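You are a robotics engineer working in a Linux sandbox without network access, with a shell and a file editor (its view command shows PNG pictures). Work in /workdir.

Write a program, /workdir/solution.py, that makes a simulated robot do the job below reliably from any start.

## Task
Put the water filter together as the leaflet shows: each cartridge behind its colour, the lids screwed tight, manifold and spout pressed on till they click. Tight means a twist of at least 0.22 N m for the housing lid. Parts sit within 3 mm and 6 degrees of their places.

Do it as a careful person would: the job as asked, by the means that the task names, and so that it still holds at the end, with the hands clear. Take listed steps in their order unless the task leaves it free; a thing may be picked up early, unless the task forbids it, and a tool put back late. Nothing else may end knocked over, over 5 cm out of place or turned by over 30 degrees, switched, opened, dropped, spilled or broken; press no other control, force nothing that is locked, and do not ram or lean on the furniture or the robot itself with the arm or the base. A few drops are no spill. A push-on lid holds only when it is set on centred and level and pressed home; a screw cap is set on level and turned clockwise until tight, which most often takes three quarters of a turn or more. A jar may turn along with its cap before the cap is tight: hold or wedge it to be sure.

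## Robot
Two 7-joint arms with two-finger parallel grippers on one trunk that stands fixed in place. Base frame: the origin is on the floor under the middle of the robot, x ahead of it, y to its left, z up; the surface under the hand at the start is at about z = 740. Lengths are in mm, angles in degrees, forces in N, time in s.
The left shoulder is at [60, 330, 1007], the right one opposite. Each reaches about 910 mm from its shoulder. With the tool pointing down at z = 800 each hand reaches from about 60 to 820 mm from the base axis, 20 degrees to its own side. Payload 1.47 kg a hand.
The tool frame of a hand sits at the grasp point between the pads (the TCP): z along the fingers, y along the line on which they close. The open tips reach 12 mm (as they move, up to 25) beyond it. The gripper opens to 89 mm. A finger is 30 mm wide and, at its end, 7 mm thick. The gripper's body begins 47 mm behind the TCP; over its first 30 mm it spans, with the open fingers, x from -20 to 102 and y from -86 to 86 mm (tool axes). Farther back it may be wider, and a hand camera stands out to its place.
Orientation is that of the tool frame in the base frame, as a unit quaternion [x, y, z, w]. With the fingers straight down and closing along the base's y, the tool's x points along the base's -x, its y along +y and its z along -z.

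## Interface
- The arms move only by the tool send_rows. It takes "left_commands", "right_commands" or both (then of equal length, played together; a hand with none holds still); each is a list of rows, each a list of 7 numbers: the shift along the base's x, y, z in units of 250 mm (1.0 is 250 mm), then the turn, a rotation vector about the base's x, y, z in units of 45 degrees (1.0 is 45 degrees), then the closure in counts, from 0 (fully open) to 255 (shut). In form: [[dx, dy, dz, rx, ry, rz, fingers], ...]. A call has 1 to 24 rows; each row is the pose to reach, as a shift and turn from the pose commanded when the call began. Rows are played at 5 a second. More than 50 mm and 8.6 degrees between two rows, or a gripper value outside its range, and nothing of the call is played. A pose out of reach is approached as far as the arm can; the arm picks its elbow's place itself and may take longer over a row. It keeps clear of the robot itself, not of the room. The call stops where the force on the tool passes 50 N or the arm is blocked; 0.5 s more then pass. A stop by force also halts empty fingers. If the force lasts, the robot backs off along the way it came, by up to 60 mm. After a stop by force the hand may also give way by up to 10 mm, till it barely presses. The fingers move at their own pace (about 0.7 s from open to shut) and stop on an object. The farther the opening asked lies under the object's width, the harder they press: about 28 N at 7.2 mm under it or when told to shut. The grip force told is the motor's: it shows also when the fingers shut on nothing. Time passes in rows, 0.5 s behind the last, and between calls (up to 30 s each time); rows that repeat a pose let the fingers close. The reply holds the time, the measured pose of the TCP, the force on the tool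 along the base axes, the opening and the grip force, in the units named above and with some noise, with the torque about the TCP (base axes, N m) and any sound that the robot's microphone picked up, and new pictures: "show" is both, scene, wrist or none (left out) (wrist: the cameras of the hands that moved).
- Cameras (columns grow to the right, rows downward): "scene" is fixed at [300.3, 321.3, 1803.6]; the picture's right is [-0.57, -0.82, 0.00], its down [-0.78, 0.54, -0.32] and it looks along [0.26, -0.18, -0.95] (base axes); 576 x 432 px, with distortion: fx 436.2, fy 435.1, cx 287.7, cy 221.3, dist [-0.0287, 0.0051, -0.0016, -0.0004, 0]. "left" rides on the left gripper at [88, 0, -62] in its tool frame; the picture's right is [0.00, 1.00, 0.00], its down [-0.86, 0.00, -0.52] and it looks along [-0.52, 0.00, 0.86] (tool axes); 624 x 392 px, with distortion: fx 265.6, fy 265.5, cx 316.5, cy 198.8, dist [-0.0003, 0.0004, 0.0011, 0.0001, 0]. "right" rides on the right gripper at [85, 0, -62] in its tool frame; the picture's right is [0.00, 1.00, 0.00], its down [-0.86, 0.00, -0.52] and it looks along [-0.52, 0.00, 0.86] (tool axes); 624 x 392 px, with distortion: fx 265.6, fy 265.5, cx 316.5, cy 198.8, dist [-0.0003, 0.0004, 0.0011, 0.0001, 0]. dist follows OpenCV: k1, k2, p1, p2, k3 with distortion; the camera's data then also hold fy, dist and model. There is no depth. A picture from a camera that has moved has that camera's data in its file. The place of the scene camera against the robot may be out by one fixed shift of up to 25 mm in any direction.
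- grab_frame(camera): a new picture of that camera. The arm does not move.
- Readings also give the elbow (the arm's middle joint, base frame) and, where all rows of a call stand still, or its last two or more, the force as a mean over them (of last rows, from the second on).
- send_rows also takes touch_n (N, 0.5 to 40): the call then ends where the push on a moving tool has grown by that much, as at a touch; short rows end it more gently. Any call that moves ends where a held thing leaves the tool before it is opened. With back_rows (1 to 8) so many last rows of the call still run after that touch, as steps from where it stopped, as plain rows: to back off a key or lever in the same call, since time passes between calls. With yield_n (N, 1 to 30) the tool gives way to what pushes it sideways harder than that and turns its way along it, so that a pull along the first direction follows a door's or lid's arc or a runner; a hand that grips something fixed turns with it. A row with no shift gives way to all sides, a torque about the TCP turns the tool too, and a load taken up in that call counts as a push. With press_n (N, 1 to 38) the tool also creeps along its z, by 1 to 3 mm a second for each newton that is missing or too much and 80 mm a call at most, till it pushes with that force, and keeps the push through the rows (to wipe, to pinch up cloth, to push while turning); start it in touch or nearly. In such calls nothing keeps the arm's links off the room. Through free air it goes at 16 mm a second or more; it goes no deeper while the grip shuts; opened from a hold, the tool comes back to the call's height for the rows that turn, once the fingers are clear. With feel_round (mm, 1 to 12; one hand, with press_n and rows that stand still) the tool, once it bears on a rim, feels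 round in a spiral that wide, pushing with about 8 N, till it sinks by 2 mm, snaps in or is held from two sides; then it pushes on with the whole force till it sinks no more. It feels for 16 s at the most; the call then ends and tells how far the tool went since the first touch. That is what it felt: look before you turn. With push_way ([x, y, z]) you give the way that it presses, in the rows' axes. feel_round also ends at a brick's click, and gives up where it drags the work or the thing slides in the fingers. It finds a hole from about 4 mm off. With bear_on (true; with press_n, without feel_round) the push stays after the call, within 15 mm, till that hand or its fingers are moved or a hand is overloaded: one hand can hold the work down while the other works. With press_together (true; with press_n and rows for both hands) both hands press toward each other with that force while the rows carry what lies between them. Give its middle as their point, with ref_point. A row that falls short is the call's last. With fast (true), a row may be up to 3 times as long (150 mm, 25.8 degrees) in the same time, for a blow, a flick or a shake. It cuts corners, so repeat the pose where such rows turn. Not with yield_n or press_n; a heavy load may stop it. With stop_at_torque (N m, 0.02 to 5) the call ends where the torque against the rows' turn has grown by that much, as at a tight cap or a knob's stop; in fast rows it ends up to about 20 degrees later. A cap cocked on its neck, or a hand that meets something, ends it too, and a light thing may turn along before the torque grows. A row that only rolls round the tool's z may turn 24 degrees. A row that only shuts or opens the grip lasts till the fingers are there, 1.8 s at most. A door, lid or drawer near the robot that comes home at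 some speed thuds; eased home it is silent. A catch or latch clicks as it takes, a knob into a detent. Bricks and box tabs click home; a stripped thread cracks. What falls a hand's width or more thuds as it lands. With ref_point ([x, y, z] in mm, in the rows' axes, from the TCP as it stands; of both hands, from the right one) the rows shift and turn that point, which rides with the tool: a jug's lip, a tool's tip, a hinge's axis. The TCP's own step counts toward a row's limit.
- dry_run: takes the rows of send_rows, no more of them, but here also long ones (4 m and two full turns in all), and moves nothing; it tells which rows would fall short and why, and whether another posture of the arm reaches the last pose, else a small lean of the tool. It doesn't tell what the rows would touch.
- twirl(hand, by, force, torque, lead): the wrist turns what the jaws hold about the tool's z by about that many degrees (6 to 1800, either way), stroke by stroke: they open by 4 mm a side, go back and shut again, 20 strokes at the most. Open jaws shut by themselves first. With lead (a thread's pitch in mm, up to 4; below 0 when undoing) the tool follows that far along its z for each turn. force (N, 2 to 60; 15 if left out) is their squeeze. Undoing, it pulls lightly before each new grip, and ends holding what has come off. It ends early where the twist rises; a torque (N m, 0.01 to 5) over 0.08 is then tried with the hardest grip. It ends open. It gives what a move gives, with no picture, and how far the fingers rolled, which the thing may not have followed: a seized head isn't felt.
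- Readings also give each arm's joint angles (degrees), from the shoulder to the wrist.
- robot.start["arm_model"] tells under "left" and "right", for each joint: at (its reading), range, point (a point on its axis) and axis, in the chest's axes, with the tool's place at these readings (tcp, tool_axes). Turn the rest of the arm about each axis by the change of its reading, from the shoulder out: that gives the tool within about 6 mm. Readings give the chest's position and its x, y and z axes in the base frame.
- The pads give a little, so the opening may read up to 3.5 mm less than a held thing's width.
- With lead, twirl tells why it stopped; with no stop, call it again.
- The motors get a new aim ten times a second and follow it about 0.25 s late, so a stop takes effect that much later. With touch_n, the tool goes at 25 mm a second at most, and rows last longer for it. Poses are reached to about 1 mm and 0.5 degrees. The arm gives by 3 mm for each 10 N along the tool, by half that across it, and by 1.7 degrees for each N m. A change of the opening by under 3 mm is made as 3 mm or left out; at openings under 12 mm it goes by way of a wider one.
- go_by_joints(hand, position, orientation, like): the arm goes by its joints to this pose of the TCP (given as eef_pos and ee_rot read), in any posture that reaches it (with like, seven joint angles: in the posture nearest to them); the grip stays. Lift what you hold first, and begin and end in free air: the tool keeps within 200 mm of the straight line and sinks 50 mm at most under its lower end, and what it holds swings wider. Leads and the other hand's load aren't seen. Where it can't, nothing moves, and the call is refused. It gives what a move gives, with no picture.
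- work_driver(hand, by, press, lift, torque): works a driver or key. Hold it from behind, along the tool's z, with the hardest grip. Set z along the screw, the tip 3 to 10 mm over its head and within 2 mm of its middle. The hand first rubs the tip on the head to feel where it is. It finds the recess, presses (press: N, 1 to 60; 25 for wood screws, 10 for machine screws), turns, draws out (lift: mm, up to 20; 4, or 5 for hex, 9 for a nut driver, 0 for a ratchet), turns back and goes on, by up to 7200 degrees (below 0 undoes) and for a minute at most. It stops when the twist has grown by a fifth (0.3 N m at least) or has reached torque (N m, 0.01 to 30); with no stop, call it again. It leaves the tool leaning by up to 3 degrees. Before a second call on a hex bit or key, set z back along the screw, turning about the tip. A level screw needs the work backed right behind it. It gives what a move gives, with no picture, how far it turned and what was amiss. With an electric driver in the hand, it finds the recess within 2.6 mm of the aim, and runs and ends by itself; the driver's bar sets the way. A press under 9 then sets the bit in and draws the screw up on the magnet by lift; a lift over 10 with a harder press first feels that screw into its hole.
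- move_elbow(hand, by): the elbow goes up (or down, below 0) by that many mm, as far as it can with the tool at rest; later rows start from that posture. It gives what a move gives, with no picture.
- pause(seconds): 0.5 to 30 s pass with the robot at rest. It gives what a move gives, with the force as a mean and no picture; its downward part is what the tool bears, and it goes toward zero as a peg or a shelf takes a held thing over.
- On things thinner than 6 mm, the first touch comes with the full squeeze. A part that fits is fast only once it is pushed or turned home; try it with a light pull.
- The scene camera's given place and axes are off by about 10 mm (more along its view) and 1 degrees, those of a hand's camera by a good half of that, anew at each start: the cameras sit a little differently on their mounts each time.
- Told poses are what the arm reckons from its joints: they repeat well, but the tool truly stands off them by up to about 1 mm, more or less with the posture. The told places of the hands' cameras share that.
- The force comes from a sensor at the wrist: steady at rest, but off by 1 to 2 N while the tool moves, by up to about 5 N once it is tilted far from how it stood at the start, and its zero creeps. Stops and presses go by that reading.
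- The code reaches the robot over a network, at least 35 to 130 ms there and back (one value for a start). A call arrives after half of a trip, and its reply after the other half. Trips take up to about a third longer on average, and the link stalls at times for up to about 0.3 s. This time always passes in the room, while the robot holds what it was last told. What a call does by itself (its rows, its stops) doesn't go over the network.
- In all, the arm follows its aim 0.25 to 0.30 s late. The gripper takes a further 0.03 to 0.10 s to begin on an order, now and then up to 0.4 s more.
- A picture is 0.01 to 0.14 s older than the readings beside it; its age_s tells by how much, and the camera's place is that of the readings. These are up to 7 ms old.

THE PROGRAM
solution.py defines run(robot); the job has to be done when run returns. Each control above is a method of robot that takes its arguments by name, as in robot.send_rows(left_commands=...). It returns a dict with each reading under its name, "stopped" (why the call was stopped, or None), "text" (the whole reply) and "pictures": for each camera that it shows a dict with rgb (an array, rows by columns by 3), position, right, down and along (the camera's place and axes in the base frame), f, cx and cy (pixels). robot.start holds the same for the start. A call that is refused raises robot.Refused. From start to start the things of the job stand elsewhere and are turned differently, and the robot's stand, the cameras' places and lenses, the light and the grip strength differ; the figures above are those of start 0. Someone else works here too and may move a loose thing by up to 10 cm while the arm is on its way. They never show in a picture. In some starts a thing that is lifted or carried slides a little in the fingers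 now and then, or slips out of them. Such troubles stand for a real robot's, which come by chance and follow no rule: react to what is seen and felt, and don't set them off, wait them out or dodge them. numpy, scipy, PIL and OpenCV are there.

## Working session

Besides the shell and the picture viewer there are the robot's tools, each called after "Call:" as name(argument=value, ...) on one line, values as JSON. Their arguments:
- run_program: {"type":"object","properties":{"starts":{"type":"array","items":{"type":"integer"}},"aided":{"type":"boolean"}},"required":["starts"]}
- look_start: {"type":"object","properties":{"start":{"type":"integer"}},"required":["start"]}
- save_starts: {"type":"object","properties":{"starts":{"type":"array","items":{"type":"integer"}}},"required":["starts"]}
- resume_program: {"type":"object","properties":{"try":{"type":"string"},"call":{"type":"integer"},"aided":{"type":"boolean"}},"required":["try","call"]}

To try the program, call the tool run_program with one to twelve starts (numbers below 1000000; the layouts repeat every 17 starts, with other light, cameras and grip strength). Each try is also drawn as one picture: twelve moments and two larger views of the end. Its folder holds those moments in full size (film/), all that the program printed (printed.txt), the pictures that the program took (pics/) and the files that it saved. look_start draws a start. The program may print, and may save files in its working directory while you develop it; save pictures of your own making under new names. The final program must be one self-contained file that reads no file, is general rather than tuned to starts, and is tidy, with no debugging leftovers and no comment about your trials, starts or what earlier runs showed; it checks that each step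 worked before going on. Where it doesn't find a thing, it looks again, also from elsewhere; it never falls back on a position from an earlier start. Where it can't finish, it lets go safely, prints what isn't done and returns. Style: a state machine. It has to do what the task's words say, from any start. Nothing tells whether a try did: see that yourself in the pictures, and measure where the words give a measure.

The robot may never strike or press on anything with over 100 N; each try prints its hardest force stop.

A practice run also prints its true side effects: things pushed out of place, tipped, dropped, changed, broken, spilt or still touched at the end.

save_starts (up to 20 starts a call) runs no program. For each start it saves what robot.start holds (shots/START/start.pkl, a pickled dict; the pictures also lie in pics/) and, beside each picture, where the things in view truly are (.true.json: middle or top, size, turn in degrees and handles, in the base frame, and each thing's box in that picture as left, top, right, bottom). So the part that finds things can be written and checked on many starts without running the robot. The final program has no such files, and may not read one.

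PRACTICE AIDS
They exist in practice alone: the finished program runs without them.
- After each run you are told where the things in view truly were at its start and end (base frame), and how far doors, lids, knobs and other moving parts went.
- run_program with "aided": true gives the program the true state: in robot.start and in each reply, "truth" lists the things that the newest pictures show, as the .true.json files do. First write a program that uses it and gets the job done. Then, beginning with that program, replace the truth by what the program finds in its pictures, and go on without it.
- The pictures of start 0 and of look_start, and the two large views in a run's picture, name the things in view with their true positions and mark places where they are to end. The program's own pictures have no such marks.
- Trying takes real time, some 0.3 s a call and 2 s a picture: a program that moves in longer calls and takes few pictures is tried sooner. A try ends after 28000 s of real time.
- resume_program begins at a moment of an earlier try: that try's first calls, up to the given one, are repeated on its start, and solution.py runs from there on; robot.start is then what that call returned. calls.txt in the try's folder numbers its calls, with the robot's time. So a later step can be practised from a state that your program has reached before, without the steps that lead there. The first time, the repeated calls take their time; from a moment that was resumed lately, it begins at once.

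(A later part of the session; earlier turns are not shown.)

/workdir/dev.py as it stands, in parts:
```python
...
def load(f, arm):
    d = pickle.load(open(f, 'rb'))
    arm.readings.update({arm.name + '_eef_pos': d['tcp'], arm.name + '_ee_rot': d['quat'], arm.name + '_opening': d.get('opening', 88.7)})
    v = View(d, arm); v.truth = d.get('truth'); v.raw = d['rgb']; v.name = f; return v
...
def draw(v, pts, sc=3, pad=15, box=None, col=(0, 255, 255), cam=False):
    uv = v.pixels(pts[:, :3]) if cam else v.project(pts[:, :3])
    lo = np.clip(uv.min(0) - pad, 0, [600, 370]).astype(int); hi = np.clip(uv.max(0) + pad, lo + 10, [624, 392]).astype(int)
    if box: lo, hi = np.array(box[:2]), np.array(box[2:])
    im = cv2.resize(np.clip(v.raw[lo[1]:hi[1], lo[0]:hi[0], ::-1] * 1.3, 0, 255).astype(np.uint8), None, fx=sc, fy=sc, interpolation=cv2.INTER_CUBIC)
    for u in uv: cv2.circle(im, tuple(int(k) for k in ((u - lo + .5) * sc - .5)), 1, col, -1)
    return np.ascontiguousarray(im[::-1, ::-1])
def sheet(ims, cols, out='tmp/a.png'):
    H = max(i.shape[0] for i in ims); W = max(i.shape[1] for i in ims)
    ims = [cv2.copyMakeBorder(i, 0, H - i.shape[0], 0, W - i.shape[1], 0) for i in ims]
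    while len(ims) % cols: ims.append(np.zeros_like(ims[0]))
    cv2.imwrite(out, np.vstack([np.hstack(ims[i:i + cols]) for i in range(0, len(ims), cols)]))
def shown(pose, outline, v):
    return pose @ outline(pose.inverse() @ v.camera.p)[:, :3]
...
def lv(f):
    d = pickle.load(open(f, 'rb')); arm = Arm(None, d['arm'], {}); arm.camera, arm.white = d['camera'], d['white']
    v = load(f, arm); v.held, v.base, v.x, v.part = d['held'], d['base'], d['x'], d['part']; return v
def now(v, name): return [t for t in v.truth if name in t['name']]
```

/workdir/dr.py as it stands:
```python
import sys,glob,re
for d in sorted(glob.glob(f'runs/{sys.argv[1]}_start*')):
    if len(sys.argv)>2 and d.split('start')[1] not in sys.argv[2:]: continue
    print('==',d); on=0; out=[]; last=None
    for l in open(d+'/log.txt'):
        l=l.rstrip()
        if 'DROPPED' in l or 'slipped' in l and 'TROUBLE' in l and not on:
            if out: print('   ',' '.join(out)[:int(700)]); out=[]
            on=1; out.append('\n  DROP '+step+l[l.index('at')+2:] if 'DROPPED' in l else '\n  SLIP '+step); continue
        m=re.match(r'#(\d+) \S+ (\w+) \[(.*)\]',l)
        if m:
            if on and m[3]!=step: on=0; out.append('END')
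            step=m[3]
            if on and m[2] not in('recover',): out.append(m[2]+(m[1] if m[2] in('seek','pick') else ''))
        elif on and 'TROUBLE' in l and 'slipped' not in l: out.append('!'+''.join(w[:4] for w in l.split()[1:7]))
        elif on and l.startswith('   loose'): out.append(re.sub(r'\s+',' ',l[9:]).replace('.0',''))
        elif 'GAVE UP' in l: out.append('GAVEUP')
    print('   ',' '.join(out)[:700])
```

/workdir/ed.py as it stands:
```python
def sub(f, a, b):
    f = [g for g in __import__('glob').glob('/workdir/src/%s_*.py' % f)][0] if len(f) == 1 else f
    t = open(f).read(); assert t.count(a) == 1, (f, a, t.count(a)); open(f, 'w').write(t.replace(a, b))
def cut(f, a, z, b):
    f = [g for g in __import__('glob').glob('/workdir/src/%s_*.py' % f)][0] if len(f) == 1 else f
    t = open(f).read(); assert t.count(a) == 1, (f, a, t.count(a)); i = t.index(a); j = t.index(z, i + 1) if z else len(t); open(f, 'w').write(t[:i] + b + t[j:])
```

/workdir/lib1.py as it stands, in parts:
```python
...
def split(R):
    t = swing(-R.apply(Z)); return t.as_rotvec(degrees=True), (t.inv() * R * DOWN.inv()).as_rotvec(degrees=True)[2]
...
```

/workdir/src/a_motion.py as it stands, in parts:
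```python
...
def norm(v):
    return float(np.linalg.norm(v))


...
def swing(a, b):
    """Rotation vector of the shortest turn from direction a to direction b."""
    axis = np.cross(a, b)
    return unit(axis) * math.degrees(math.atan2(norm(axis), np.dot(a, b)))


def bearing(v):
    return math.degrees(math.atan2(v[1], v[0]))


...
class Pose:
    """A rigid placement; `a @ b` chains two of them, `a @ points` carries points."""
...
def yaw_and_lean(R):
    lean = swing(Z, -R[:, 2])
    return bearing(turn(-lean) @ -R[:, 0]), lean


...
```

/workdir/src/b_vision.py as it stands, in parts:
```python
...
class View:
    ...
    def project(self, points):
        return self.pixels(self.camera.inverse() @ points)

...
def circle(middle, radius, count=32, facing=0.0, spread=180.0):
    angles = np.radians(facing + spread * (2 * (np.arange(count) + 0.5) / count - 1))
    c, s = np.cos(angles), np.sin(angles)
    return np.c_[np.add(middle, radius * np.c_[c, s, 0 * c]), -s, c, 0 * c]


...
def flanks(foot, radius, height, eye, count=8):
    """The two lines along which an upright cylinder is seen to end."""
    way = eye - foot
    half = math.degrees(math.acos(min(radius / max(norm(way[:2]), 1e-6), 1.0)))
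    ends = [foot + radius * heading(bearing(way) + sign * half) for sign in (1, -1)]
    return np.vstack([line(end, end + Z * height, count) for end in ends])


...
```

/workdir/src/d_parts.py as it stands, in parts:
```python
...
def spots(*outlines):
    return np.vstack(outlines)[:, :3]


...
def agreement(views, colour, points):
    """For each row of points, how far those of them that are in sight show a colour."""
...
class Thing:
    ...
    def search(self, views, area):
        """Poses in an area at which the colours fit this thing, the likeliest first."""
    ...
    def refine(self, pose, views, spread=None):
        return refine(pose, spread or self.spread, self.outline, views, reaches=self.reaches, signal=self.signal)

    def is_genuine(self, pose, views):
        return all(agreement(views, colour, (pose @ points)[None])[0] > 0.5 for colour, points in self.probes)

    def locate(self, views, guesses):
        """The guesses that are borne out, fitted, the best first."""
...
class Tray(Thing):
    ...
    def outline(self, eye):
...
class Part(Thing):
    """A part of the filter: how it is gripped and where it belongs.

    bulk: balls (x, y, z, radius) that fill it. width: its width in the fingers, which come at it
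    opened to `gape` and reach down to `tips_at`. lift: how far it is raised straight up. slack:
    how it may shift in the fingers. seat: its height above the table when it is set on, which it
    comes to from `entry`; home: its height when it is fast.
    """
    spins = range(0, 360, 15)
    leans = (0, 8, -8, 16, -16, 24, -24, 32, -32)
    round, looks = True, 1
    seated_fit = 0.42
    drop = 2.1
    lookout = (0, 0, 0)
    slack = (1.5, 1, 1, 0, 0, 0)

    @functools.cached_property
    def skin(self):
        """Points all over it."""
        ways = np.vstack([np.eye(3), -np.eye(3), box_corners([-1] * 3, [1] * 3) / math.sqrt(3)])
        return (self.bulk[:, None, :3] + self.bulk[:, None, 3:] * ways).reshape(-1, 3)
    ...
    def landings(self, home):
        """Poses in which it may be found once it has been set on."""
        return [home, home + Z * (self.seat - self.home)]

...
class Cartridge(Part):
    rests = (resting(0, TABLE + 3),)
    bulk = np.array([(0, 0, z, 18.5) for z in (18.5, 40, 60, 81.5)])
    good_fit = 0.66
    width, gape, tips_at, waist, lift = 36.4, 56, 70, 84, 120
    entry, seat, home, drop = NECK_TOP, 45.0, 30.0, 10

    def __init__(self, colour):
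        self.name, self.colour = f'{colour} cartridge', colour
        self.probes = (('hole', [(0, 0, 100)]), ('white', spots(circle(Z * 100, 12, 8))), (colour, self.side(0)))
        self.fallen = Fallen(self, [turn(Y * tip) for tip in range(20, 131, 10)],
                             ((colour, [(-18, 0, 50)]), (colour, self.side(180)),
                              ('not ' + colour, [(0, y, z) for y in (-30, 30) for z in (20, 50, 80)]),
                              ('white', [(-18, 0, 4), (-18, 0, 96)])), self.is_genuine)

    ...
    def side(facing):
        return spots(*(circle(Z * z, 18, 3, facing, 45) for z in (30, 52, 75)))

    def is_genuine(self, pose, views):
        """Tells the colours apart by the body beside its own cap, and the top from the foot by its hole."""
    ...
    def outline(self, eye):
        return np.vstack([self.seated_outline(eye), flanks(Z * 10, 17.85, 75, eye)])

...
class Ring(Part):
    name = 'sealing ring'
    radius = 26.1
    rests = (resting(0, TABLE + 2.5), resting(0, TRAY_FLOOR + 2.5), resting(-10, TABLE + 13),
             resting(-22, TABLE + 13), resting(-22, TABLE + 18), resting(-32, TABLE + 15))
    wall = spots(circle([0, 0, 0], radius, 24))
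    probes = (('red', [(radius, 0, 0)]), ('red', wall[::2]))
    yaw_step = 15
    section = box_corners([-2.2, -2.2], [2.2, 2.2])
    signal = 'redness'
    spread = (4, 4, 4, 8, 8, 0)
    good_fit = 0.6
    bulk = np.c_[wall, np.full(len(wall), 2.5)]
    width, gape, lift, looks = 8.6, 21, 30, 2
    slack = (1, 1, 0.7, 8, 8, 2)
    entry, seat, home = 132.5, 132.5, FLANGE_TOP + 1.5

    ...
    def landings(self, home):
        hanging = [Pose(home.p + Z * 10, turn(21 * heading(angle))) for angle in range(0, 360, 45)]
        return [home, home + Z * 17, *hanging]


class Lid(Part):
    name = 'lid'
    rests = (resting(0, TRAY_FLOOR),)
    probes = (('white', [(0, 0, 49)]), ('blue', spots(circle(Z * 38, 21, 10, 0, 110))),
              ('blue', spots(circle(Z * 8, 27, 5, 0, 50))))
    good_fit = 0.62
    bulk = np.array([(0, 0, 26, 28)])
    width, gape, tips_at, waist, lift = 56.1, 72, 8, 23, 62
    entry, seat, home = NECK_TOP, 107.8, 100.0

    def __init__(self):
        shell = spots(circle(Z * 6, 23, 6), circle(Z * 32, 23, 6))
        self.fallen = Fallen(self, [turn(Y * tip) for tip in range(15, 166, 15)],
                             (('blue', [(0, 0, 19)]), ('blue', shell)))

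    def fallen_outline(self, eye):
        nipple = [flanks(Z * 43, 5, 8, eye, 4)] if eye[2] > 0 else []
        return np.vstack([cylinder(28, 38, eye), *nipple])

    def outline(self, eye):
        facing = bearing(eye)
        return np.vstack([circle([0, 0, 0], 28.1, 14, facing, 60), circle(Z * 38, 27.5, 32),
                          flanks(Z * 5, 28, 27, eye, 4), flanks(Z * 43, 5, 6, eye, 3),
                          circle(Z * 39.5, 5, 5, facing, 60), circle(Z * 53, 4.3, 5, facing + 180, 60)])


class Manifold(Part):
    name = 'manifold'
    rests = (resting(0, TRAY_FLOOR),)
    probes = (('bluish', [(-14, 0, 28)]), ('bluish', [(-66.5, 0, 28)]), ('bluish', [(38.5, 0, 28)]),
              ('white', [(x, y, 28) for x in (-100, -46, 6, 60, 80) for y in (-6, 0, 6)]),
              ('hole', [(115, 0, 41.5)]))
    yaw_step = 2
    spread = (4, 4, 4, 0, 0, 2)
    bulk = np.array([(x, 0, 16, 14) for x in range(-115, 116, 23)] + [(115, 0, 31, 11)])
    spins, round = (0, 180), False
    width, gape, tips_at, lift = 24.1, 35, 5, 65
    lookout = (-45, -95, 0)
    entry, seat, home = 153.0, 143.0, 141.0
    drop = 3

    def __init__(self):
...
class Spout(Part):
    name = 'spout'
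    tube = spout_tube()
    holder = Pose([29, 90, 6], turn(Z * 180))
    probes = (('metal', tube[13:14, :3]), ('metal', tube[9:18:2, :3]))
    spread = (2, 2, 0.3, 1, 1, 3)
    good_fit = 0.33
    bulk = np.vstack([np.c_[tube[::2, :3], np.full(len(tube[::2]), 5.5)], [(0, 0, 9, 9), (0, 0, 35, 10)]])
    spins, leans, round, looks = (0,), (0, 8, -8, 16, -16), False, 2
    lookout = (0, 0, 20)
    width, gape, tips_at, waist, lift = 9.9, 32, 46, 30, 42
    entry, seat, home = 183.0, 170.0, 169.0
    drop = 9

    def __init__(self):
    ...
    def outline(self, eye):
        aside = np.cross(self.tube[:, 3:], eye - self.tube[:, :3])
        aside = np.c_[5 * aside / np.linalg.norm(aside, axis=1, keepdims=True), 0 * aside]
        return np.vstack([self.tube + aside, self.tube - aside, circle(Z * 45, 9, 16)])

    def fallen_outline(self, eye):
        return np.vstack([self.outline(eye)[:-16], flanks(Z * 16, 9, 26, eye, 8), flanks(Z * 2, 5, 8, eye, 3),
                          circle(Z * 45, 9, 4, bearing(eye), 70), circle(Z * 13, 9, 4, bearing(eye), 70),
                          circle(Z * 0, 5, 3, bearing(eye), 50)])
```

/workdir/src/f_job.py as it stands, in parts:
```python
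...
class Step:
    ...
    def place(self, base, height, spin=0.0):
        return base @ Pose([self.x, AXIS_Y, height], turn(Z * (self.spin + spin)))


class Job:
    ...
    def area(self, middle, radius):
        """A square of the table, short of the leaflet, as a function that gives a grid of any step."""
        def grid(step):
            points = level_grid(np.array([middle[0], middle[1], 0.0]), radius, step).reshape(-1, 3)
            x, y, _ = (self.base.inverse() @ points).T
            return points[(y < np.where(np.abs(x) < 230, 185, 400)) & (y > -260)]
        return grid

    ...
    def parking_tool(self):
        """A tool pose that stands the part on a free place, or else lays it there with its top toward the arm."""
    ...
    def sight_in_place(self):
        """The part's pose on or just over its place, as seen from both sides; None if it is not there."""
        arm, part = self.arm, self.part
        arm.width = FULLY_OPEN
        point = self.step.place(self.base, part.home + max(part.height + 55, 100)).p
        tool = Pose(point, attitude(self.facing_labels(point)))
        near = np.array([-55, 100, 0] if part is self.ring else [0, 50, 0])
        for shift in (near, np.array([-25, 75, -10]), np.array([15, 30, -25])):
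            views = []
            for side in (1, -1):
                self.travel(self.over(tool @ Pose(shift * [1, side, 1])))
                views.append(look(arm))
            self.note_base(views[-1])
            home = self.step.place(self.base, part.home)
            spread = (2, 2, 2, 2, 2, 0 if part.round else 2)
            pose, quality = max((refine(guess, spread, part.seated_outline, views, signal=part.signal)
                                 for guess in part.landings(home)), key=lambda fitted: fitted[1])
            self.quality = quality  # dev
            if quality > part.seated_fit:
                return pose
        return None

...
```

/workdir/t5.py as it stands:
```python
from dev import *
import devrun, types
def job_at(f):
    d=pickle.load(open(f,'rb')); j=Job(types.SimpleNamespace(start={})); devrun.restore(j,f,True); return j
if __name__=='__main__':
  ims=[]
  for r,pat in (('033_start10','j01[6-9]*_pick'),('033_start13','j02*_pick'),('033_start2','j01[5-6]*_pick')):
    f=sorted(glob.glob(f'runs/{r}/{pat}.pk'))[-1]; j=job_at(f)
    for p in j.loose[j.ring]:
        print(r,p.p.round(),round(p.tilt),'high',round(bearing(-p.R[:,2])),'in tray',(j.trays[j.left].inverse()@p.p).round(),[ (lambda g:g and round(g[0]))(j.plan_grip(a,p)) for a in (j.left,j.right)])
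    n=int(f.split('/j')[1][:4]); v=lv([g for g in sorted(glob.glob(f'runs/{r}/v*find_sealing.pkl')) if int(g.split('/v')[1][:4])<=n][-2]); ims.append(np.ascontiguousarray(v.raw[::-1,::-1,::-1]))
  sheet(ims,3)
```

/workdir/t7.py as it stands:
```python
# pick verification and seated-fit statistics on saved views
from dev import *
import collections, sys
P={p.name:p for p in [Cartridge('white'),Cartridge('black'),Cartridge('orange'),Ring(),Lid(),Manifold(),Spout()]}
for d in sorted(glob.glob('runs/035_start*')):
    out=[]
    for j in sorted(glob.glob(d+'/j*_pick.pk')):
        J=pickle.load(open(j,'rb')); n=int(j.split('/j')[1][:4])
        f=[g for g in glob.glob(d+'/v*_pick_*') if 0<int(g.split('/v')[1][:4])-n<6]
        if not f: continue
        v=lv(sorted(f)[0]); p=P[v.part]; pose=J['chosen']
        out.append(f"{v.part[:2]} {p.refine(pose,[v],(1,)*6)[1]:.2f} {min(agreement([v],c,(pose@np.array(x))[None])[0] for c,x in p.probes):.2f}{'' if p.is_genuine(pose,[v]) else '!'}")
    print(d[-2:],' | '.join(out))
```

```bash
cd /workdir && python - <<'E'
from ed import *
sub('d','aside = np.c_[5 * aside','aside = np.c_[4.3 * aside')
sub('d','circle(Z * 45, 9, 16)])','circle(Z * 45, 8.5, 16)])')
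cut('d',"        return np.vstack([self.outline(eye)[:-16]",None,"""        ends = [circle(Z * z, 8.2, 4, bearing(eye), 70) for z in (13, 45)]
        return np.vstack([self.outline(eye)[:-16], *ends, flanks(Z * 16, 8.2, 26, eye, 8),
                          flanks(Z * 2, 5, 8, eye, 3), circle(Z * 0, 5, 3, bearing(eye), 50)])
""")
E
cat > t10.py <<'E'
# upright finds on saved views: found vs truth
from dev import *
import t5, t9, sys
from multiprocessing import Pool
def one(d):
    out=[]
    js=sorted(glob.glob(d+'/j*.pk'))
    for f in sorted(glob.glob(d+'/v*_find_*.pkl')+glob.glob(d+'/v*_survey_*.pkl')):
        n=int(f.split('/v')[1][:4]); v=lv(f)
        later=[j for j in js if int(j.split('/j')[1][:4])>=n]
        if not later or v.base is None: continue
        job=t5.job_at(later[0])
        for name in sys.argv[2:]:
            part,key=t9.P[name]
            T=[t for t in now(v,key) if t['tilt']<5 and t['centre'][2]<815 and 'holder' not in t['name']]
            if name=='spout':
                if job.right not in job.trays: continue
                g=[job.trays[job.right]@part.holder]; px=v.project(g[0]@part.centre)
                if not(20<px[0]<600 and 20<px[1]<370): continue
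                p,q=part.refine(g[0],[v]); out.append((name,'survey' if 'survey' in f else 'find',f[5:],round(q,2),part.is_genuine(p,[v]),len(T)))
            else:
                if 'find' in f and name not in f.split('_')[-1]: continue
                F=part.locate([v],part.search([v],job.area(v.tool.p,380 if 'survey' in f else 200)))
                good=[p for p in F if any(norm((p.p-t['centre'])[:2])<10 for t in now(v,key))]
                out.append((name,'survey' if 'survey' in f else 'find',f[5:],len(T),len(good),len(F)-len(good)))
    return out
if __name__=='__main__':
    with Pool(8) as P: R=sum(P.map(one,sorted(glob.glob('runs/'+sys.argv[1]))),[])
    pickle.dump(R,open('tmp/t10.pk','wb'))
    import collections
    for name in sys.argv[2:]:
        for st in ('survey','find'):
            r=[x for x in R if x[0]==name and x[1]==st]
            if name=='spout': print(name,st,sorted((float(x[3]),int(x[4]),x[5]) for x in r))
            else: print(name,st,collections.Counter(x[3:] for x in r),[x[2] for x in r if x[5] or (st=='find' and x[3]>x[4])][:8])
E
nproc; time python t10.py '03[57]_*' white black orange spout
```

```text
2
white survey Counter({(1, 0, 0): 35, (1, 1, 0): 27, (1, 0, 1): 1, (1, 1, 1): 1}) ['037_start0/v0017_survey_white.pkl', '037_start1/v0041_survey_white.pkl']
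white find Counter({(1, 1, 0): 10, (0, 0, 0): 1}) []
black survey Counter({(1, 0, 0): 38, (1, 1, 0): 25, (0, 0, 0): 1}) []
black find Counter({(0, 0, 0): 68, (1, 1, 0): 9}) []
orange survey Counter({(1, 0, 0): 34, (1, 1, 0): 30}) []
orange find Counter({(1, 1, 0): 11}) []
spout survey [(0.4, 0, 1), (0.56, 0, 1), (0.61, 1, 1), (0.63, 0, 1), (0.64, 0, 1), (0.64, 1, 1), (0.65, 1, 1), (0.68, 1, 1), (0.7, 1, 1), (0.7, 1, 1), (0.7, 1, 1), (0.7, 1, 1), (0.7, 1, 1), (0.7, 1, 1), (0.7, 1, 1), (0.71, 1, 1), (0.71, 1, 1), (0.74, 1, 1), (0.75, 1, 1), (0.76, 1, 1), (0.77, 1, 1), (0.77, 1, 1), (0.79, 1, 1), (0.79, 1, 1), (0.8, 1, 1), (0.82, 1, 1), (0.83, 1, 1), (0.83, 1, 1), (0.83, 1, 1), (0.85, 1, 1), (0.85, 1, 1), (0.94, 0, 1)]
spout find [(0.03, 0, 0), (0.03, 0, 0), (0.05, 0, 0), (0.06, 0, 0), (0.06, 0, 0), (0.08, 0, 0), (0.09, 0, 0), (0.09, 0, 0), (0.11, 0, 0), (0.11, 0, 0), (0.11, 0, 0), (0.11, 0, 0), (0.12, 0, 0), (0.12, 0, 0), (0.14, 0, 0), (0.14, 0, 0), (0.14, 0, 0), (0.17, 0, 0), (0.17, 0, 0), (0.17, 0, 0), (0.18, 0, 0), (0.18, 0, 0), (0.18, 0, 0), (0.18, 1, 0), (0.19, 1, 0), (0.2, 0, 0), (0.2, 0, 0), (0.2, 0, 0), (0.2, 0, 0), (0.2, 0, 0), (0.21, 0, 0), (0.21, 0, 0), (0.21, 0, 0), (0.21, 0, 0), (0.21, 0, 0), (0.21, 0, 0), (0.23, 0, 0), (0.23, 0, 1), (0.24, 0, 0), (0.26, 0, 0), (0.26, 0, 0), (0.26, 0, 0), (0.27, 0, 0), (0.27, 0, 0), (0.27, 0, 0), (0.27, 1, 0), (0.29, 0, 0), (0.29, 0, 0), (0.29, 0, 0), (0.3, 0, 0), (0.3, 0, 0), (0.3, 0, 0), (0.3, 0, 1), (0.32, 0, 0), (0.32, 0, 0), (0.32, 0, 0), (0.32, 0, 0), (0.32, 0, 0), (0.33, 0, 0), (0.33, 0, 1), (0.33, 0, 1), (0.35, 0, 0), (0.38, 0, 0), (0.38, 1, 1), (0.39, 1, 1), (0.4, 0, 0), (0.4, 1, 1), (0.4, 1, 1), (0.42, 0, 0), (0.42, 1, 1), (0.42, 1, 1), (0.43, 0, 1), (0.43, 1, 1), (0.45, 0, 0), (0.45, 0, 1), (0.45, 0, 1), (0.47, 0, 1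), (0.47, 1, 1), (0.47, 1, 1), (0.48, 0, 1), (0.48, 0, 1), (0.48, 0, 1), (0.48, 1, 1), (0.48, 1, 1), (0.48, 1, 1), (0.48, 1, 1), (0.49, 1, 1), (0.5, 0, 1), (0.5, 0, 1), (0.5, 0, 1), (0.5, 1, 1), (0.5, 1, 1), (0.5, 1, 1), (0.5, 1, 1), (0.51, 1, 1), (0.52, 0, 1), (0.52, 0, 1), (0.52, 0, 1), (0.52, 0, 1), (0.52, 0, 1), (0.52, 0, 1), (0.52, 1, 1), (0.52, 1, 1), (0.52, 1, 1), (0.52, 1, 1), (0.53, 0, 0), (0.53, 0, 1), (0.53, 0, 1), (0.53, 0, 1), (0.53, 1, 0), (0.53, 1, 1), (0.53, 1, 1), (0.53, 1, 1), (0.53, 1, 1), (0.53, 1, 1), (0.53, 1, 1), (0.53, 1, 1), (0.53, 1, 1), (0.53, 1, 1), (0.53, 1, 1), (0.53, 1, 1), (0.53, 1, 1), (0.55, 0, 1), (0.55, 0, 1), (0.55, 0, 1), (0.55, 1, 1), (0.55, 1, 1), (0.55, 1, 1), (0.56, 0, 1), (0.56, 0, 1), (0.56, 0, 1), (0.56, 1, 1), (0.56, 1, 1), (0.56, 1, 1), (0.56, 1, 1), (0.56, 1, 1), (0.57, 0, 1), (0.57, 1, 1), (0.57, 1, 1), (0.57, 1, 1), (0.58, 0, 1), (0.58, 1, 1), (0.58, 1, 1), (0.58, 1, 1), (0.58, 1, 1), (0.58, 1, 1), (0.59, 0, 1), (0.59, 1, 1), (0.59, 1, 1), (0.59, 1, 1), (0.59, 1, 1), (0.59, 1, 1), (0.6, 1, 1), (0.6, 1, 1), (0.61, 0, 1), (0.61, 1, 0), (0.61, 1, 1), (0.61, 1, 1), (0.61, 1, 1), (0.61, 1, 1), (0.61, 1, 1), (0.61, 1, 1), (0.61, 1, 1), (0.62, 1, 1), (0.62, 1, 1), (0.62, 1, 1), (0.62, 1, 1), (0.62, 1, 1), (0.63, 1, 1), (0.64, 0, 1), (0.64, 1, 1), (0.64, 1, 1), (0.64, 1, 1), (0.64, 1, 1), (0.64, 1, 1), (0.64, 1, 1), (0.64, 1, 1), (0.64, 1, 1), (0.65, 1, 1), (0.65, 1, 1), (0.65, 1, 1), (0.66, 1, 1), (0.67, 0, 1), (0.67, 0, 1), (0.67, 1, 1), (0.67, 1, 1), (0.67, 1, 1), (0.67, 1, 1), (0.68, 0, 1), (0.68, 0, 1), (0.68, 0, 1), (0.68, 1, 1), (0.68, 1, 1), (0.68, 1, 1), (0.7, 0, 1), (0.7, 1, 1), (0.71, 0, 1), (0.71, 0, 1), (0.71, 1, 1), (0.71, 1, 1), (0.71, 1, 1), (0.71, 1, 1), (0.73, 0, 1), (0.74, 1, 1), (0.76, 0, 1), (0.76, 1, 1), (0.77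, 0, 1), (0.77, 0, 1), (0.77, 1, 1), (0.79, 0, 1), (0.82, 1, 1), (0.83, 1, 1)]
real	0m16.434s
user	0m28.106s
sys	0m1.196s
```

```bash
cd /workdir && cat > t11.py <<'E'
from dev import *
import t5, t9
sp=Spout(); pos=[];neg=[]
for d in sorted(glob.glob('runs/03[357]_*')):
    fs=sorted(glob.glob(d+'/v*_spout.pkl')); js=sorted(glob.glob(d+'/j*.pk'))
    if not fs: continue
    try: job=t5.job_at(js[-1])
    except Exception as e: continue
    first=min([int(f.split('/v')[1][:4]) for f in fs if '_pick_' in f],default=9999)
    prev=None; r=[]
    for f in fs:
        n=int(f.split('/v')[1][:4]); v=lv(f)
        if v.arm.name!='right': continue
        g=job.trays[job.right]@sp.holder; px=v.project(g@sp.centre)
        if not(20<px[0]<600 and 20<px[1]<370) : continue
        vs=[prev,v] if prev and n<first else [v]
        p,q=sp.refine(g,vs); ge=sp.is_genuine(p,vs)
        if n<=first: r.append((f.split('_')[-2][0],round(float(q),2),int(ge))); prev=v
        elif 'align' not in f: neg.append((round(float(q),2),int(ge),f))
    print(d,r[:6])
print(sorted(neg)[-12:],len(neg))
ims=[]
for f in ['037_start0/v0017_survey_white.pkl', '037_start1/v0041_survey_white.pkl']:
    v=lv('runs/'+f); job=t5.job_at(sorted(glob.glob('runs/'+f.split('/')[0]+'/j*.pk'))[1]); part=t9.P['white'][0]
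    F=part.locate([v],part.search([v],job.area(v.tool.p,380)))
    print([(p.p.round(),part.refine(p,[v])[1]) for p in F],[(t['name'],t['centre']) for t in now(v,'cartridge')])
    ims.append(draw(v,np.vstack([shown(p,part.outline,v) for p in F]),pad=40))
sheet(ims,2)
E
python t11.py
```

```text
runs/033_start11 [('f', 0.52, 1), ('f', 0.52, 1), ('p', 0.53, 1)]
runs/033_start12 [('f', 0.52, 1), ('f', 0.58, 1), ('p', 0.53, 1)]
runs/033_start14 [('f', 0.64, 1), ('f', 0.63, 1), ('f', 0.61, 1), ('f', 0.64, 1), ('f', 0.61, 1), ('f', 0.61, 1)]
runs/033_start15 [('f', 0.53, 1), ('f', 0.6, 1), ('p', 0.62, 1)]
runs/033_start7 [('f', 0.65, 1), ('f', 0.64, 1), ('f', 0.68, 1), ('f', 0.61, 1), ('f', 0.63, 1), ('f', 0.66, 1)]
runs/035_start10 [('f', 0.67, 1), ('f', 0.61, 1), ('p', 0.65, 1)]
runs/035_start13 [('f', 0.42, 1), ('f', 0.5, 1), ('p', 0.53, 1)]
runs/035_start14 [('f', 0.67, 1), ('f', 0.68, 1), ('p', 0.42, 1)]
runs/035_start16 [('f', 0.62, 1), ('f', 0.53, 1), ('p', 0.47, 1)]
runs/035_start2 [('f', 0.53, 1), ('f', 0.5, 1), ('p', 0.45, 1)]
runs/035_start3 [('f', 0.5, 1), ('f', 0.47, 1), ('p', 0.5, 1)]
runs/035_start8 [('f', 0.47, 1), ('f', 0.62, 1), ('p', 0.55, 1)]
runs/035_start9 [('f', 0.61, 1), ('f', 0.64, 1), ('p', 0.48, 1)]
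runs/037_start1 [('f', 0.61, 1), ('f', 0.59, 1), ('p', 0.5, 1)]
runs/037_start12 [('f', 0.56, 1), ('f', 0.45, 1), ('p', 0.67, 1)]
runs/037_start6 [('f', 0.5, 1), ('f', 0.46, 1), ('p', 0.61, 1)]
[(0.43, 0, 'runs/033_start15/v0463_sweep_spout.pkl'), (0.44, 0, 'runs/033_start15/v0513_sweep_spout.pkl'), (0.44, 0, 'runs/035_start13/v0408_check_spout.pkl'), (0.45, 0, 'runs/037_start12/v0239_find_spout.pkl'), (0.45, 1, 'runs/033_start15/v0491_sweep_spout.pkl'), (0.45, 1, 'runs/035_start10/v0440_check_spout.pkl'), (0.45, 1, 'runs/035_start14/v0442_check_spout.pkl'), (0.47, 1, 'runs/035_start14/v0440_check_spout.pkl'), (0.48, 1, 'runs/037_start12/v0237_sweep_spout.pkl'), (0.5, 0, 'runs/035_start3/v0423_check_spout.pkl'), (0.5, 1, 'runs/033_start15/v0465_sweep_spout.pkl'), (0.53, 0, 'runs/037_start6/v0186_seek_spout.pkl')] 136
[(array([756., -27., 744.]), np.float64(0.6730769230769231))] [('sediment cartridge', [714.0, 459.0, 796.0]), ('carbon cartridge', [695.0, 377.0, 796.0]), ('mineral cartridge', [698.0, 625.0, 790.0]), ('cartridge tray', [635.0, 460.0, 748.0])]
[(array([647., 310., 744.]), np.float64(0.9230769230769231)), (array([737., 768., 745.]), np.float64(0.6730769230769231))] [('sediment cartridge', [645.0, 310.0, 796.0]), ('carbon cartridge', [645.0, 227.0, 796.0]), ('mineral cartridge', [645.0, 393.0, 796.0]), ('cartridge tray', [585.0, 310.0, 748.0])]
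```

View /workdir/tmp/a.png

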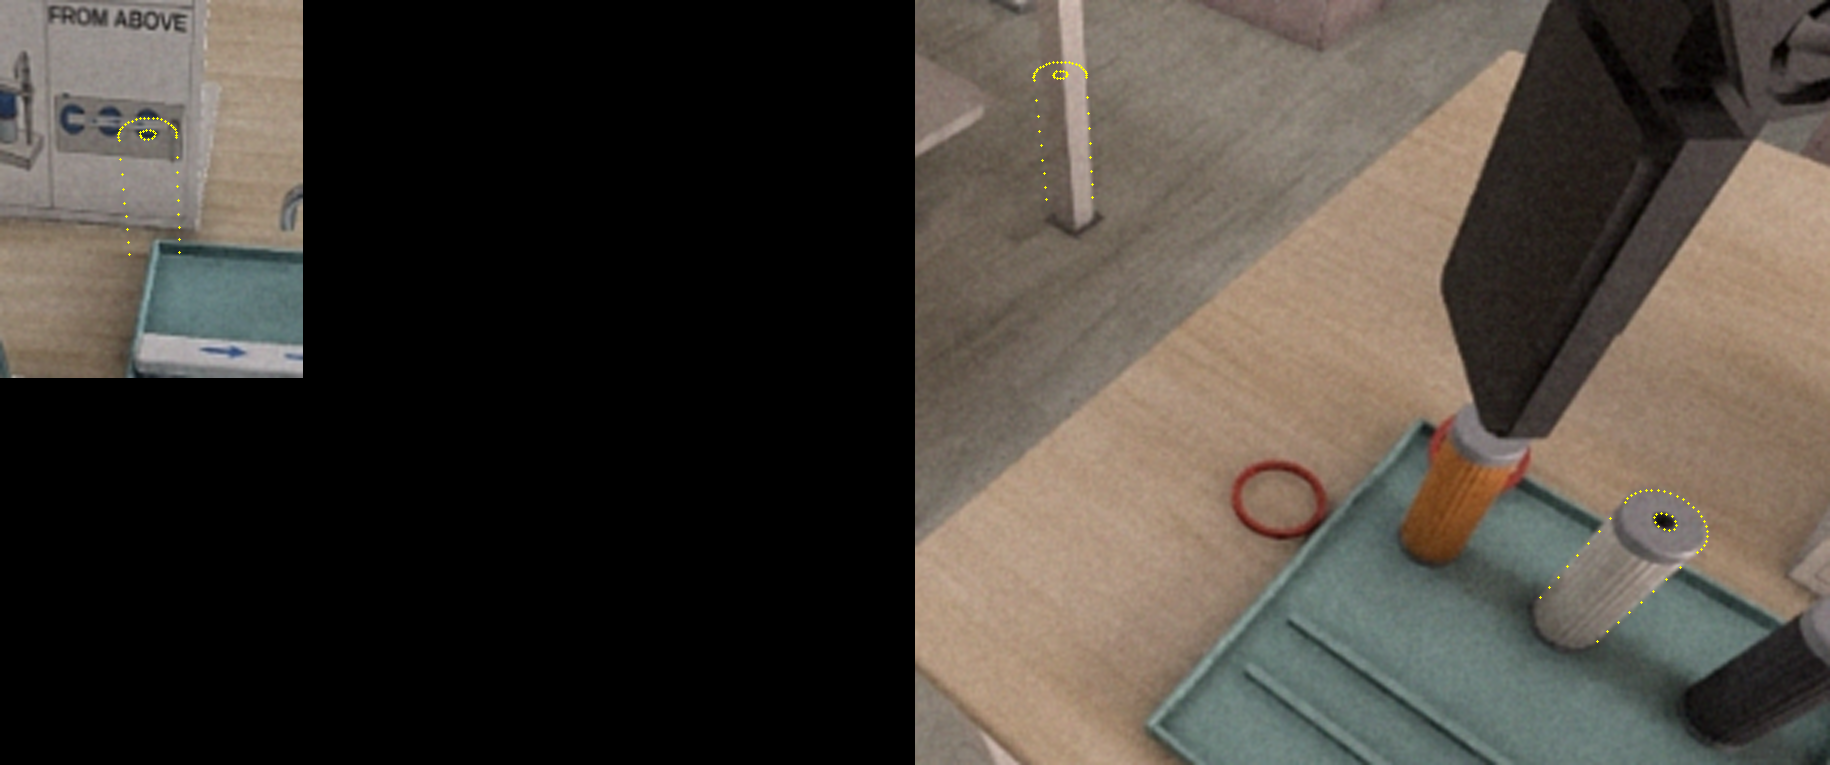

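```bash
cd /workdir && cat > t11.py <<'E'
from dev import *
import t5, t9
sp=Spout(); pos=[];neg=[]
def ag(p,vs): return [round(float(agreement(vs,c,(p@np.array(x,float))[None])[0]),2) for c,x in (('metal',sp.tube[9:18:2,:3]),('metal',sp.tube[::2,:3]),('teal',sp.tube[:,:3]),('white',sp.tube[:,:3]))]
for d in sorted(glob.glob('runs/03[357]_*')):
    fs=sorted(glob.glob(d+'/v*_spout.pkl')); js=sorted(glob.glob(d+'/j*.pk'))
    if not fs: continue
    try: job=t5.job_at(js[-1])
    except Exception as e: continue
    first=min([int(f.split('/v')[1][:4]) for f in fs if '_align_' in f],default=9999)
    prev=None; r=[]
    for f in fs:
        n=int(f.split('/v')[1][:4]); v=lv(f)
        g=job.trays[job.right]@sp.holder; px=v.project(g@sp.centre)
        if v.arm.name!='right' or not(20<px[0]<600 and 20<px[1]<370) or 'find' not in f: prev=None; continue
        if prev:
            vs=[prev,v]; p,q=sp.refine(g,vs); ge=sp.is_genuine(p,vs)
            (pos if n<first else neg).append((round(float(q),2),int(ge),ag(p,vs),f[5:]))
        prev=v
for x in sorted(pos)[:6]: print('+',x)
for x in sorted(neg)[-8:]: print('-',x)
print(len(pos),len(neg))
Q=[]
for d in sorted(glob.glob('runs/03[357]_*')):
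    for f in sorted(glob.glob(d+'/v*_survey_*.pkl'))[-2:]+[f for c in ('white','black','orange') for f in glob.glob(d+f'/v*_find_{c}.pkl')]:
        v=lv(f)
        for name in ('white','black','orange'):
            part,key=t9.P[name]
            for t in now(v,key):
                if t['tilt']<3 and t['centre'][2]<810 and ('survey' in f or name in f):
                    p,q=part.refine(Pose(np.array(t['centre'])-Z*50),[v])
                    if part.is_genuine(p,[v]): Q.append((round(float(q),2),f.split('_')[-2][0]))
print(sorted(Q)[:25],len(Q))
E
python t11.py
```

```text
+ (0.06, 0, [0.0, 0.0, 1.0, 0.0], '037_start1/v0352_find_spout.pkl')
+ (0.08, 0, [0.0, 0.0, 1.0, 0.0], '037_start1/v0308_find_spout.pkl')
+ (0.12, 0, [0.0, 0.0, 1.0, 0.0], '037_start1/v0319_find_spout.pkl')
+ (0.13, 0, [0.0, 0.0, 1.0, 0.0], '037_start1/v0396_find_spout.pkl')
+ (0.14, 0, [0.0, 0.0, 1.0, 0.0], '033_start15/v0503_find_spout.pkl')
+ (0.14, 0, [0.0, 0.0, 1.0, 0.0], '037_start1/v0269_find_spout.pkl')
86 0
[(0.6, 's'), (0.63, 's'), (0.63, 's'), (0.67, 's'), (0.67, 's'), (0.75, 's'), (0.77, 's'), (0.79, 's'), (0.81, 's'), (0.83, 'f'), (0.83, 'f'), (0.83, 's'), (0.83, 's'), (0.85, 'f'), (0.85, 'f'), (0.85, 's'), (0.85, 's'), (0.87, 's'), (0.87, 's'), (0.87, 's'), (0.87, 's'), (0.87, 's'), (0.87, 's'), (0.87, 's'), (0.87, 's')] 201
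```

```bash
cd /workdir && sed -i "s/^for x in sorted(pos)\[:6\].*/print([(x[0],x[1],x[2][1],x[2][2]) for x in sorted(pos)])/" t11.py && python t11.py | head -1
```

```text
[(0.06, 0, 0.0, 1.0), (0.08, 0, 0.0, 1.0), (0.12, 0, 0.0, 1.0), (0.13, 0, 0.0, 1.0), (0.14, 0, 0.0, 1.0), (0.14, 0, 0.0, 1.0), (0.14, 0, 0.0, 1.0), (0.14, 0, 0.01, 0.96), (0.15, 0, 0.0, 1.0), (0.15, 0, 0.0, 1.0), (0.16, 0, 0.0, 1.0), (0.16, 0, 0.06, 0.91), (0.17, 0, 0.0, 1.0), (0.17, 0, 0.0, 1.0), (0.17, 0, 0.0, 1.0), (0.17, 0, 0.0, 1.0), (0.17, 0, 0.0, 1.0), (0.17, 0, 0.05, 0.98), (0.18, 0, 0.0, 0.99), (0.18, 0, 0.0, 1.0), (0.19, 0, 0.0, 1.0), (0.19, 0, 0.0, 1.0), (0.19, 0, 0.0, 1.0), (0.19, 0, 0.31, 0.53), (0.2, 0, 0.0, 1.0), (0.2, 0, 0.0, 1.0), (0.2, 0, 0.0, 1.0), (0.21, 0, 0.0, 1.0), (0.21, 0, 0.09, 0.87), (0.22, 0, 0.0, 1.0), (0.22, 0, 0.0, 1.0), (0.22, 0, 0.01, 1.0), (0.23, 0, 0.0, 0.76), (0.23, 0, 0.0, 1.0), (0.23, 0, 0.0, 1.0), (0.23, 0, 0.04, 0.94), (0.23, 0, 0.03, 1.0), (0.24, 0, 0.34, 0.53), (0.25, 0, 0.0, 1.0), (0.26, 0, 0.0, 0.99), (0.27, 0, 0.0, 1.0), (0.28, 0, 0.13, 0.69), (0.45, 1, 0.76, 0.19), (0.46, 1, 0.7, 0.18), (0.47, 1, 0.76, 0.17), (0.5, 1, 0.73, 0.18), (0.5, 1, 0.87, 0.18), (0.52, 1, 0.81, 0.16), (0.53, 1, 0.73, 0.16), (0.55, 1, 0.68, 0.19), (0.55, 1, 0.74, 0.12), (0.56, 1, 0.74, 0.13), (0.56, 1, 0.75, 0.14), (0.56, 1, 0.74, 0.15), (0.58, 1, 0.77, 0.16), (0.59, 1, 0.74, 0.2), (0.6, 1, 0.67, 0.2), (0.6, 1, 0.75, 0.16), (0.61, 1, 0.76, 0.12), (0.61, 1, 0.76, 0.18), (0.61, 1, 0.77, 0.11), (0.61, 1, 0.79, 0.15), (0.61, 1, 0.86, 0.11), (0.61, 1, 0.76, 0.22), (0.61, 1, 0.77, 0.17), (0.62, 1, 0.72, 0.16), (0.62, 1, 0.67, 0.2), (0.62, 1, 0.74, 0.18), (0.63, 1, 0.69, 0.22), (0.63, 1, 0.67, 0.22), (0.63, 1, 0.75, 0.16), (0.63, 1, 0.68, 0.19), (0.63, 1, 0.81, 0.16), (0.64, 1, 0.74, 0.16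), (0.64, 1, 0.74, 0.16), (0.64, 1, 0.77, 0.13), (0.64, 1, 0.75, 0.17), (0.64, 1, 0.76, 0.12), (0.64, 1, 0.77, 0.2), (0.65, 1, 0.76, 0.14), (0.66, 1, 0.71, 0.17), (0.66, 1, 0.76, 0.18), (0.67, 1, 0.64, 0.2), (0.68, 1, 0.69, 0.2), (0.68, 1, 0.73, 0.17), (0.68, 1, 0.82, 0.16)]
```

```bash
cd /workdir && cat > t12.py <<'E'
from dev import *
import t5, t9, collections
R=collections.defaultdict(list)
for d in sorted(glob.glob('runs/035_*')):
    js=sorted(glob.glob(d+'/j*.pk'))
    for j,nj in zip(js,js[1:]):
        if 'check' not in j or 'level' in nj: continue
        n,m=[int(x.split('/j')[1][:4]) for x in (j,nj)]
        fs=[f for f in sorted(glob.glob(d+'/v*_check_*')) if n<int(f.split('/v')[1][:4])<=m][-2:]
        if len(fs)<2: continue
        vs=[lv(f) for f in fs]; job=t5.job_at(nj); k=pickle.load(open(j,'rb'))['step']; job.arm=job.left if vs[0].arm.name=='left' else job.right
        for i in {k,k+1,k+3}:
            if i>10: continue
            st=job.steps[i]; part=st.part; home=st.place(job.base,part.home)
            pose,q=max((refine(g,(2,2,2,2,2,0 if part.round else 2),part.seated_outline,vs,signal=part.signal) for g in part.landings(home)),key=lambda f:f[1])
            pr=part.probes[:2] if isinstance(part,Cartridge) else part.probes
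            R[type(part).__name__,i==k].append((round(float(q),2),[round(float(agreement(vs,c,(pose@p)[None])[0]),2) for c,p in pr]))
for k,v in sorted(R.items()):
    v.sort(); A=np.array([x[1] for x in v])
    print(k,len(v),v[:3] if k[1] else v[-4:],'min' if k[1] else 'max',A.min(0) if k[1] else A.max(0))
E
python t12.py; python t7.py 2>&1 | tail -8 | cut -c1-300
```

```text
('Cartridge', False) 16 [(0.38, [0.0, 0.16]), (0.43, [0.0, 0.49]), (0.47, [0.0, 0.49]), (0.47, [0.0, 0.53])] max [0.  0.9]
('Cartridge', True) 24 [(0.62, [1.0, 1.0]), (0.67, [1.0, 1.0]), (0.72, [1.0, 1.0])] min [0.9 0.9]
('Lid', False) 48 [(0.45, [0.5, 0.0, 0.0]), (0.45, [1.0, 0.0, 0.0]), (0.46, [0.5, 0.0, 0.0]), (0.47, [1.0, 0.0, 0.0])] max [1. 0. 0.]
('Lid', True) 24 [(0.64, [1.0, 1.0, 0.53]), (0.65, [1.0, 0.98, 0.74]), (0.65, [1.0, 1.0, 0.54])] min [1.  1.  0.5]
('Manifold', False) 16 [(0.37, [0.0, 0.0, 0.0, 0.04, 0.0]), (0.44, [0.0, 0.0, 0.0, 0.0, 0.0]), (0.45, [1.0, 0.0, 0.5, 0.03, 0.0]), (0.48, [0.0, 0.0, 0.0, 0.0, 0.0])] max [1.  0.  0.5 0.1 0.5]
('Manifold', True) 8 [(0.67, [1.0, 1.0, 1.0, 0.98, 0.04]), (0.68, [1.0, 1.0, 1.0, 1.0, 0.55]), (0.69, [1.0, 1.0, 1.0, 1.0, 0.87])] min [1. 1. 1. 1. 0.]
('Ring', False) 48 [(0.1, [0.0, 0.0]), (0.11, [0.0, 0.0]), (0.12, [0.0, 0.0]), (0.12, [0.0, 0.0])] max [0.  0.2]
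('Ring', True) 24 [(0.54, [0.5, 0.62]), (0.55, [0.5, 0.58]), (0.56, [0.5, 0.59])] min [0.5 0.6]
('Spout', False) 16 [(0.3, [0.0, 0.0]), (0.3, [0.0, 0.33]), (0.33, [0.0, 0.0]), (0.43, [0.0, 0.0])] max [0.  0.3]
('Spout', True) 8 [(0.45, [1.0, 0.93]), (0.47, [1.0, 0.84]), (0.48, [1.0, 0.9])] min [1.  0.8]
10 wh 1.00 1.00 | bl 0.98 0.96 | or 0.94 0.67 | se 0.95 1.00 | se 0.98 1.00 | se 1.00 1.00 | se 0.94 1.00 | li 0.96 0.60 | li 0.97 1.00 | li 0.99 0.65 | ma 0.76 1.00 | sp 0.64 1.00
13 wh 0.83 0.93 | bl 0.88 0.93 | or 0.88 1.00 | se 0.78 1.00 | se 0.95 1.00 | se 0.92 1.00 | li 0.84 0.80 | li 0.97 1.00 | li 0.96 0.60 | ma 0.88 1.00 | sp 0.55 1.00
14 wh 0.96 0.81 | bl 0.96 0.95 | or 0.98 0.72 | se 0.92 1.00 | se 1.00 1.00 | se 0.92 1.00 | li 0.96 0.80 | li 0.39 0.00! | li 0.99 0.80 | li 0.94 0.93 | ma 0.84 1.00 | sp 0.50 1.00
16 wh 1.00 0.99 | bl 0.96 0.96 | or 0.98 1.00 | se 0.94 1.00 | se 0.91 1.00 | se 0.89 1.00 | li 0.93 0.80 | li 0.93 0.80 | li 0.96 0.80 | ma 0.97 1.00 | sp 0.61 1.00
t2 wh 0.87 0.89 | bl 0.94 0.99 | or 0.94 1.00 | se 1.00 1.00 | se 1.00 1.00 | se 0.95 1.00 | li 0.90 1.00 | li 0.96 0.80 | li 0.96 1.00 | ma 1.00 0.00! | sp 0.55 1.00
t3 wh 0.90 1.00 | bl 0.83 0.98 | or 0.96 0.99 | se 0.78 1.00 | se 0.95 1.00 | se 0.86 1.00 | li 0.83 0.95 | li 0.84 0.80 | li 0.94 1.00 | ma 0.97 0.00! | sp 0.55 1.00
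t8 wh 0.94 0.83 | bl 1.00 1.00 | or 0.94 0.63 | se 0.95 1.00 | se 1.00 1.00 | se 0.97 1.00 | se 1.00 1.00 | se 0.97 1.00 | li 0.97 0.80 | li 0.89 0.73 | li 0.97 1.00 | ma 0.98 0.00! | sp 0.58 1.00
t9 wh 0.94 0.82 | bl 0.92 0.84 | or 0.98 0.86 | se 0.84 1.00 | se 0.84 1.00 | se 0.92 1.00 | li 0.93 0.80 | li 0.93 0.80 | li 0.94 0.62 | ma 0.85 1.00 | sp 0.50 1.00
```

```bash
cd /workdir && python - <<'E'
from ed import *
sub('d',"    good_fit = 0.66\n","    good_fit = 0.7\n")
sub('d',"    seated_fit = 0.42\n","")
sub('d',"""(colour, self.side(0)))
""","""(colour, self.side(0)))
        self.mark = self.probes[0]
""")
sub('d',"""('red', wall[::2]))
""","""('red', wall[::2]))
    mark = probes[1]
""")
sub('d',"""spots(circle(Z * 8, 27, 5, 0, 50))))
""","""spots(circle(Z * 8, 27, 5, 0, 50))))
    mark = probes[1]
""")
sub('d',"""('hole', [(115, 0, 41.5)]))
""","""('hole', [(115, 0, 41.5)]))
    mark = probes[3]
""")
sub('d',"""('metal', tube[9:18:2, :3]))
""","""('metal', tube[9:18:2, :3]))
    mark = probes[1]
""")
sub('d',"""    comes to from `entry`; home: its height when it is fast.
""","""    comes to from `entry`; home: its height when it is fast. mark: a probe that shows there.
""")
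sub('f',"""            if quality > part.seated_fit:
""","""            if quality > 0.38 and agreement(views, part.mark[0], (pose @ part.mark[1])[None])[0] > 0.4:
""")
E
ls runs/037_start5/j*put_down* runs/037_start16/j04[6-9]*; cat > t13.py <<'E'
from dev import *
import t5
for f in glob.glob('runs/037_start5/j*put_down*')[:2]:
    j=t5.job_at(f); print(f,j.held.p,j.held.R[:,2],norm(swing(j.held.R[:,2],-Z)), yaw_and_lean(j.arm.pose.R))
    try: t=j.parking_tool(); print(t.p,yaw_and_lean(t.R),(t@j.held).tilt)
    except Trouble as e: print(e)
E
python t13.py; python dr.py 037 5 16
```

```text
runs/037_start16/j0465_find.pk
runs/037_start16/j0475_pick.pk
runs/037_start16/j0475_recover.pk
runs/037_start16/j0477_find.pk
runs/037_start16/j0486_pick.pk
runs/037_start16/j0486_recover.pk
runs/037_start16/j0488_find.pk
runs/037_start16/j0497_pick.pk
runs/037_start16/j0497_recover.pk
runs/037_start16/j0499_find.pk
runs/037_start5/j0171_put_down.pk
runs/037_start5/j0172_put_down.pk
runs/037_start5/j0173_put_down.pk
runs/037_start5/j0174_put_down.pk
runs/037_start5/j0175_put_down.pk
runs/037_start5/j0176_put_down.pk
runs/037_start5/j0177_put_down.pk
runs/037_start5/j0178_put_down.pk
runs/037_start5/j0249_put_down.pk
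runs/037_start5/j0250_put_down.pk
runs/037_start5/j0251_put_down.pk
runs/037_start5/j0252_put_down.pk
runs/037_start5/j0253_put_down.pk
runs/037_start5/j0254_put_down.pk
runs/037_start5/j0255_put_down.pk
runs/037_start5/j0256_put_down.pk
runs/037_start5/j0252_put_down.pk [15.5  0.  -4.4] [-0.7  0.   0.8] 139.30126980612968 (6.321426945581551, array([-0.8,  8.2,  0. ]))
there is no place to put it down
runs/037_start5/j0176_put_down.pk [-9.5  0.  -6.8] [0.4 0.  0.9] 154.27618479689227 (-175.17552507811257, array([ 0.7, -8. ,  0. ]))
there is no place to put it down
== runs/037_start16
    
  DROP white cartridge on housing 1 [539.3 288.8 959.9] 4 10 seek53 [] find sweep !itisnowhtobeseen find sweep !itisnowhtobeseen find sweep !itisnowhtobeseen find sweep !itisnowhtobeseen find sweep !itisnowhtobeseen find sweep !itisnowhtobeseen find sweep !itisnowhtobeseen find sweep !itisnowhtobeseen find sweep !itisnowhtobeseen find sweep !itisnowhtobeseen find sweep !itisnowhtobeseen find sweep !itisnowhtobeseen find sweep !itisnowhtobeseen find sweep !itisnowhtobeseen find sweep !itisnowhtobeseen finish GAVEUP END
    
  DROP black cartridge on housing 2 [520.9 156.6 958.6] 5 9 seek445 [([610, -43, 755], 89, 'err [ 1.6 -1.7 -1.9] tilt 89/90')] find pick475 !therisnowaytogrip find pick486 !therisnowaytogrip find pick497 !therisnowaytogrip find pick508 !therisnowaytogrip find pick519 !therisnowaytogrip find pick530 !therisnowaytogrip find pick541 !therisnowaytogrip find pick552 !therisnowaytogrip find pick563 !therisnowaytogrip find pick574 !therisnowaytogrip find pick585 !therisnowaytogrip find pick596 !therisnowaytogrip find pick607 !therisnowaytogrip find pick618 !therisnowaytogrip find pick629 !therisnowaytogrip finish GAVEUP END
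    
  DROP orange cartridge on housing 3 [505.2  46.  959. ] 15 17 !thearmdidnotgetthro put_down find pick656 align set_on check finish
== runs/037_start5
    
  DROP lid on housing 1 [557.2 266.4 900.5] 16 20 seek57 [([438, 237, 786], 146, 'err [-0.6 -1.6 -0.4] tilt 146/147'), ([510, -111, 746], 0, 'err [ 0.2 -1.2 0.5] tilt 0/0'), ([494, -213, 746], 0, 'err [-0.7 -0.7 0.5] tilt 0/0')] find pick80 !itisnotwheritwas find !itisnotwheritwas find pick99 align set_on screw check END
    
  DROP lid on housing 2 [542.4  68.9 933.7] 14 23 seek144 [([437, 239, 785], 147, 'err [-1.7 0.3 -1.4] tilt 146.6/147')] find pick161 align put_down !therisnoplactoput put_down !therisnoplactoput put_down !therisnoplactoput put_down !therisnoplactoput put_down !therisnoplactoput put_down !therisnoplactoput put_down !therisnoplactoput finish put_down !therisnoplactoput GAVEUP END
    
  DROP lid on housing 3 [541.5   2.7 946.4] 15 31 seek220 [([436, 236, 785], 146, 'err [-3.5 1.2 -0.6] tilt 146.4/147')] find pick238 align put_down !therisnoplactoput put_down !therisnoplactoput put_down !therisnoplactoput put_down !therisnoplactoput put_down !therisnoplactoput put_down !therisnoplactoput put_down !therisnoplactoput finish put_down !therisnoplactoput GAVEUP finish
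```

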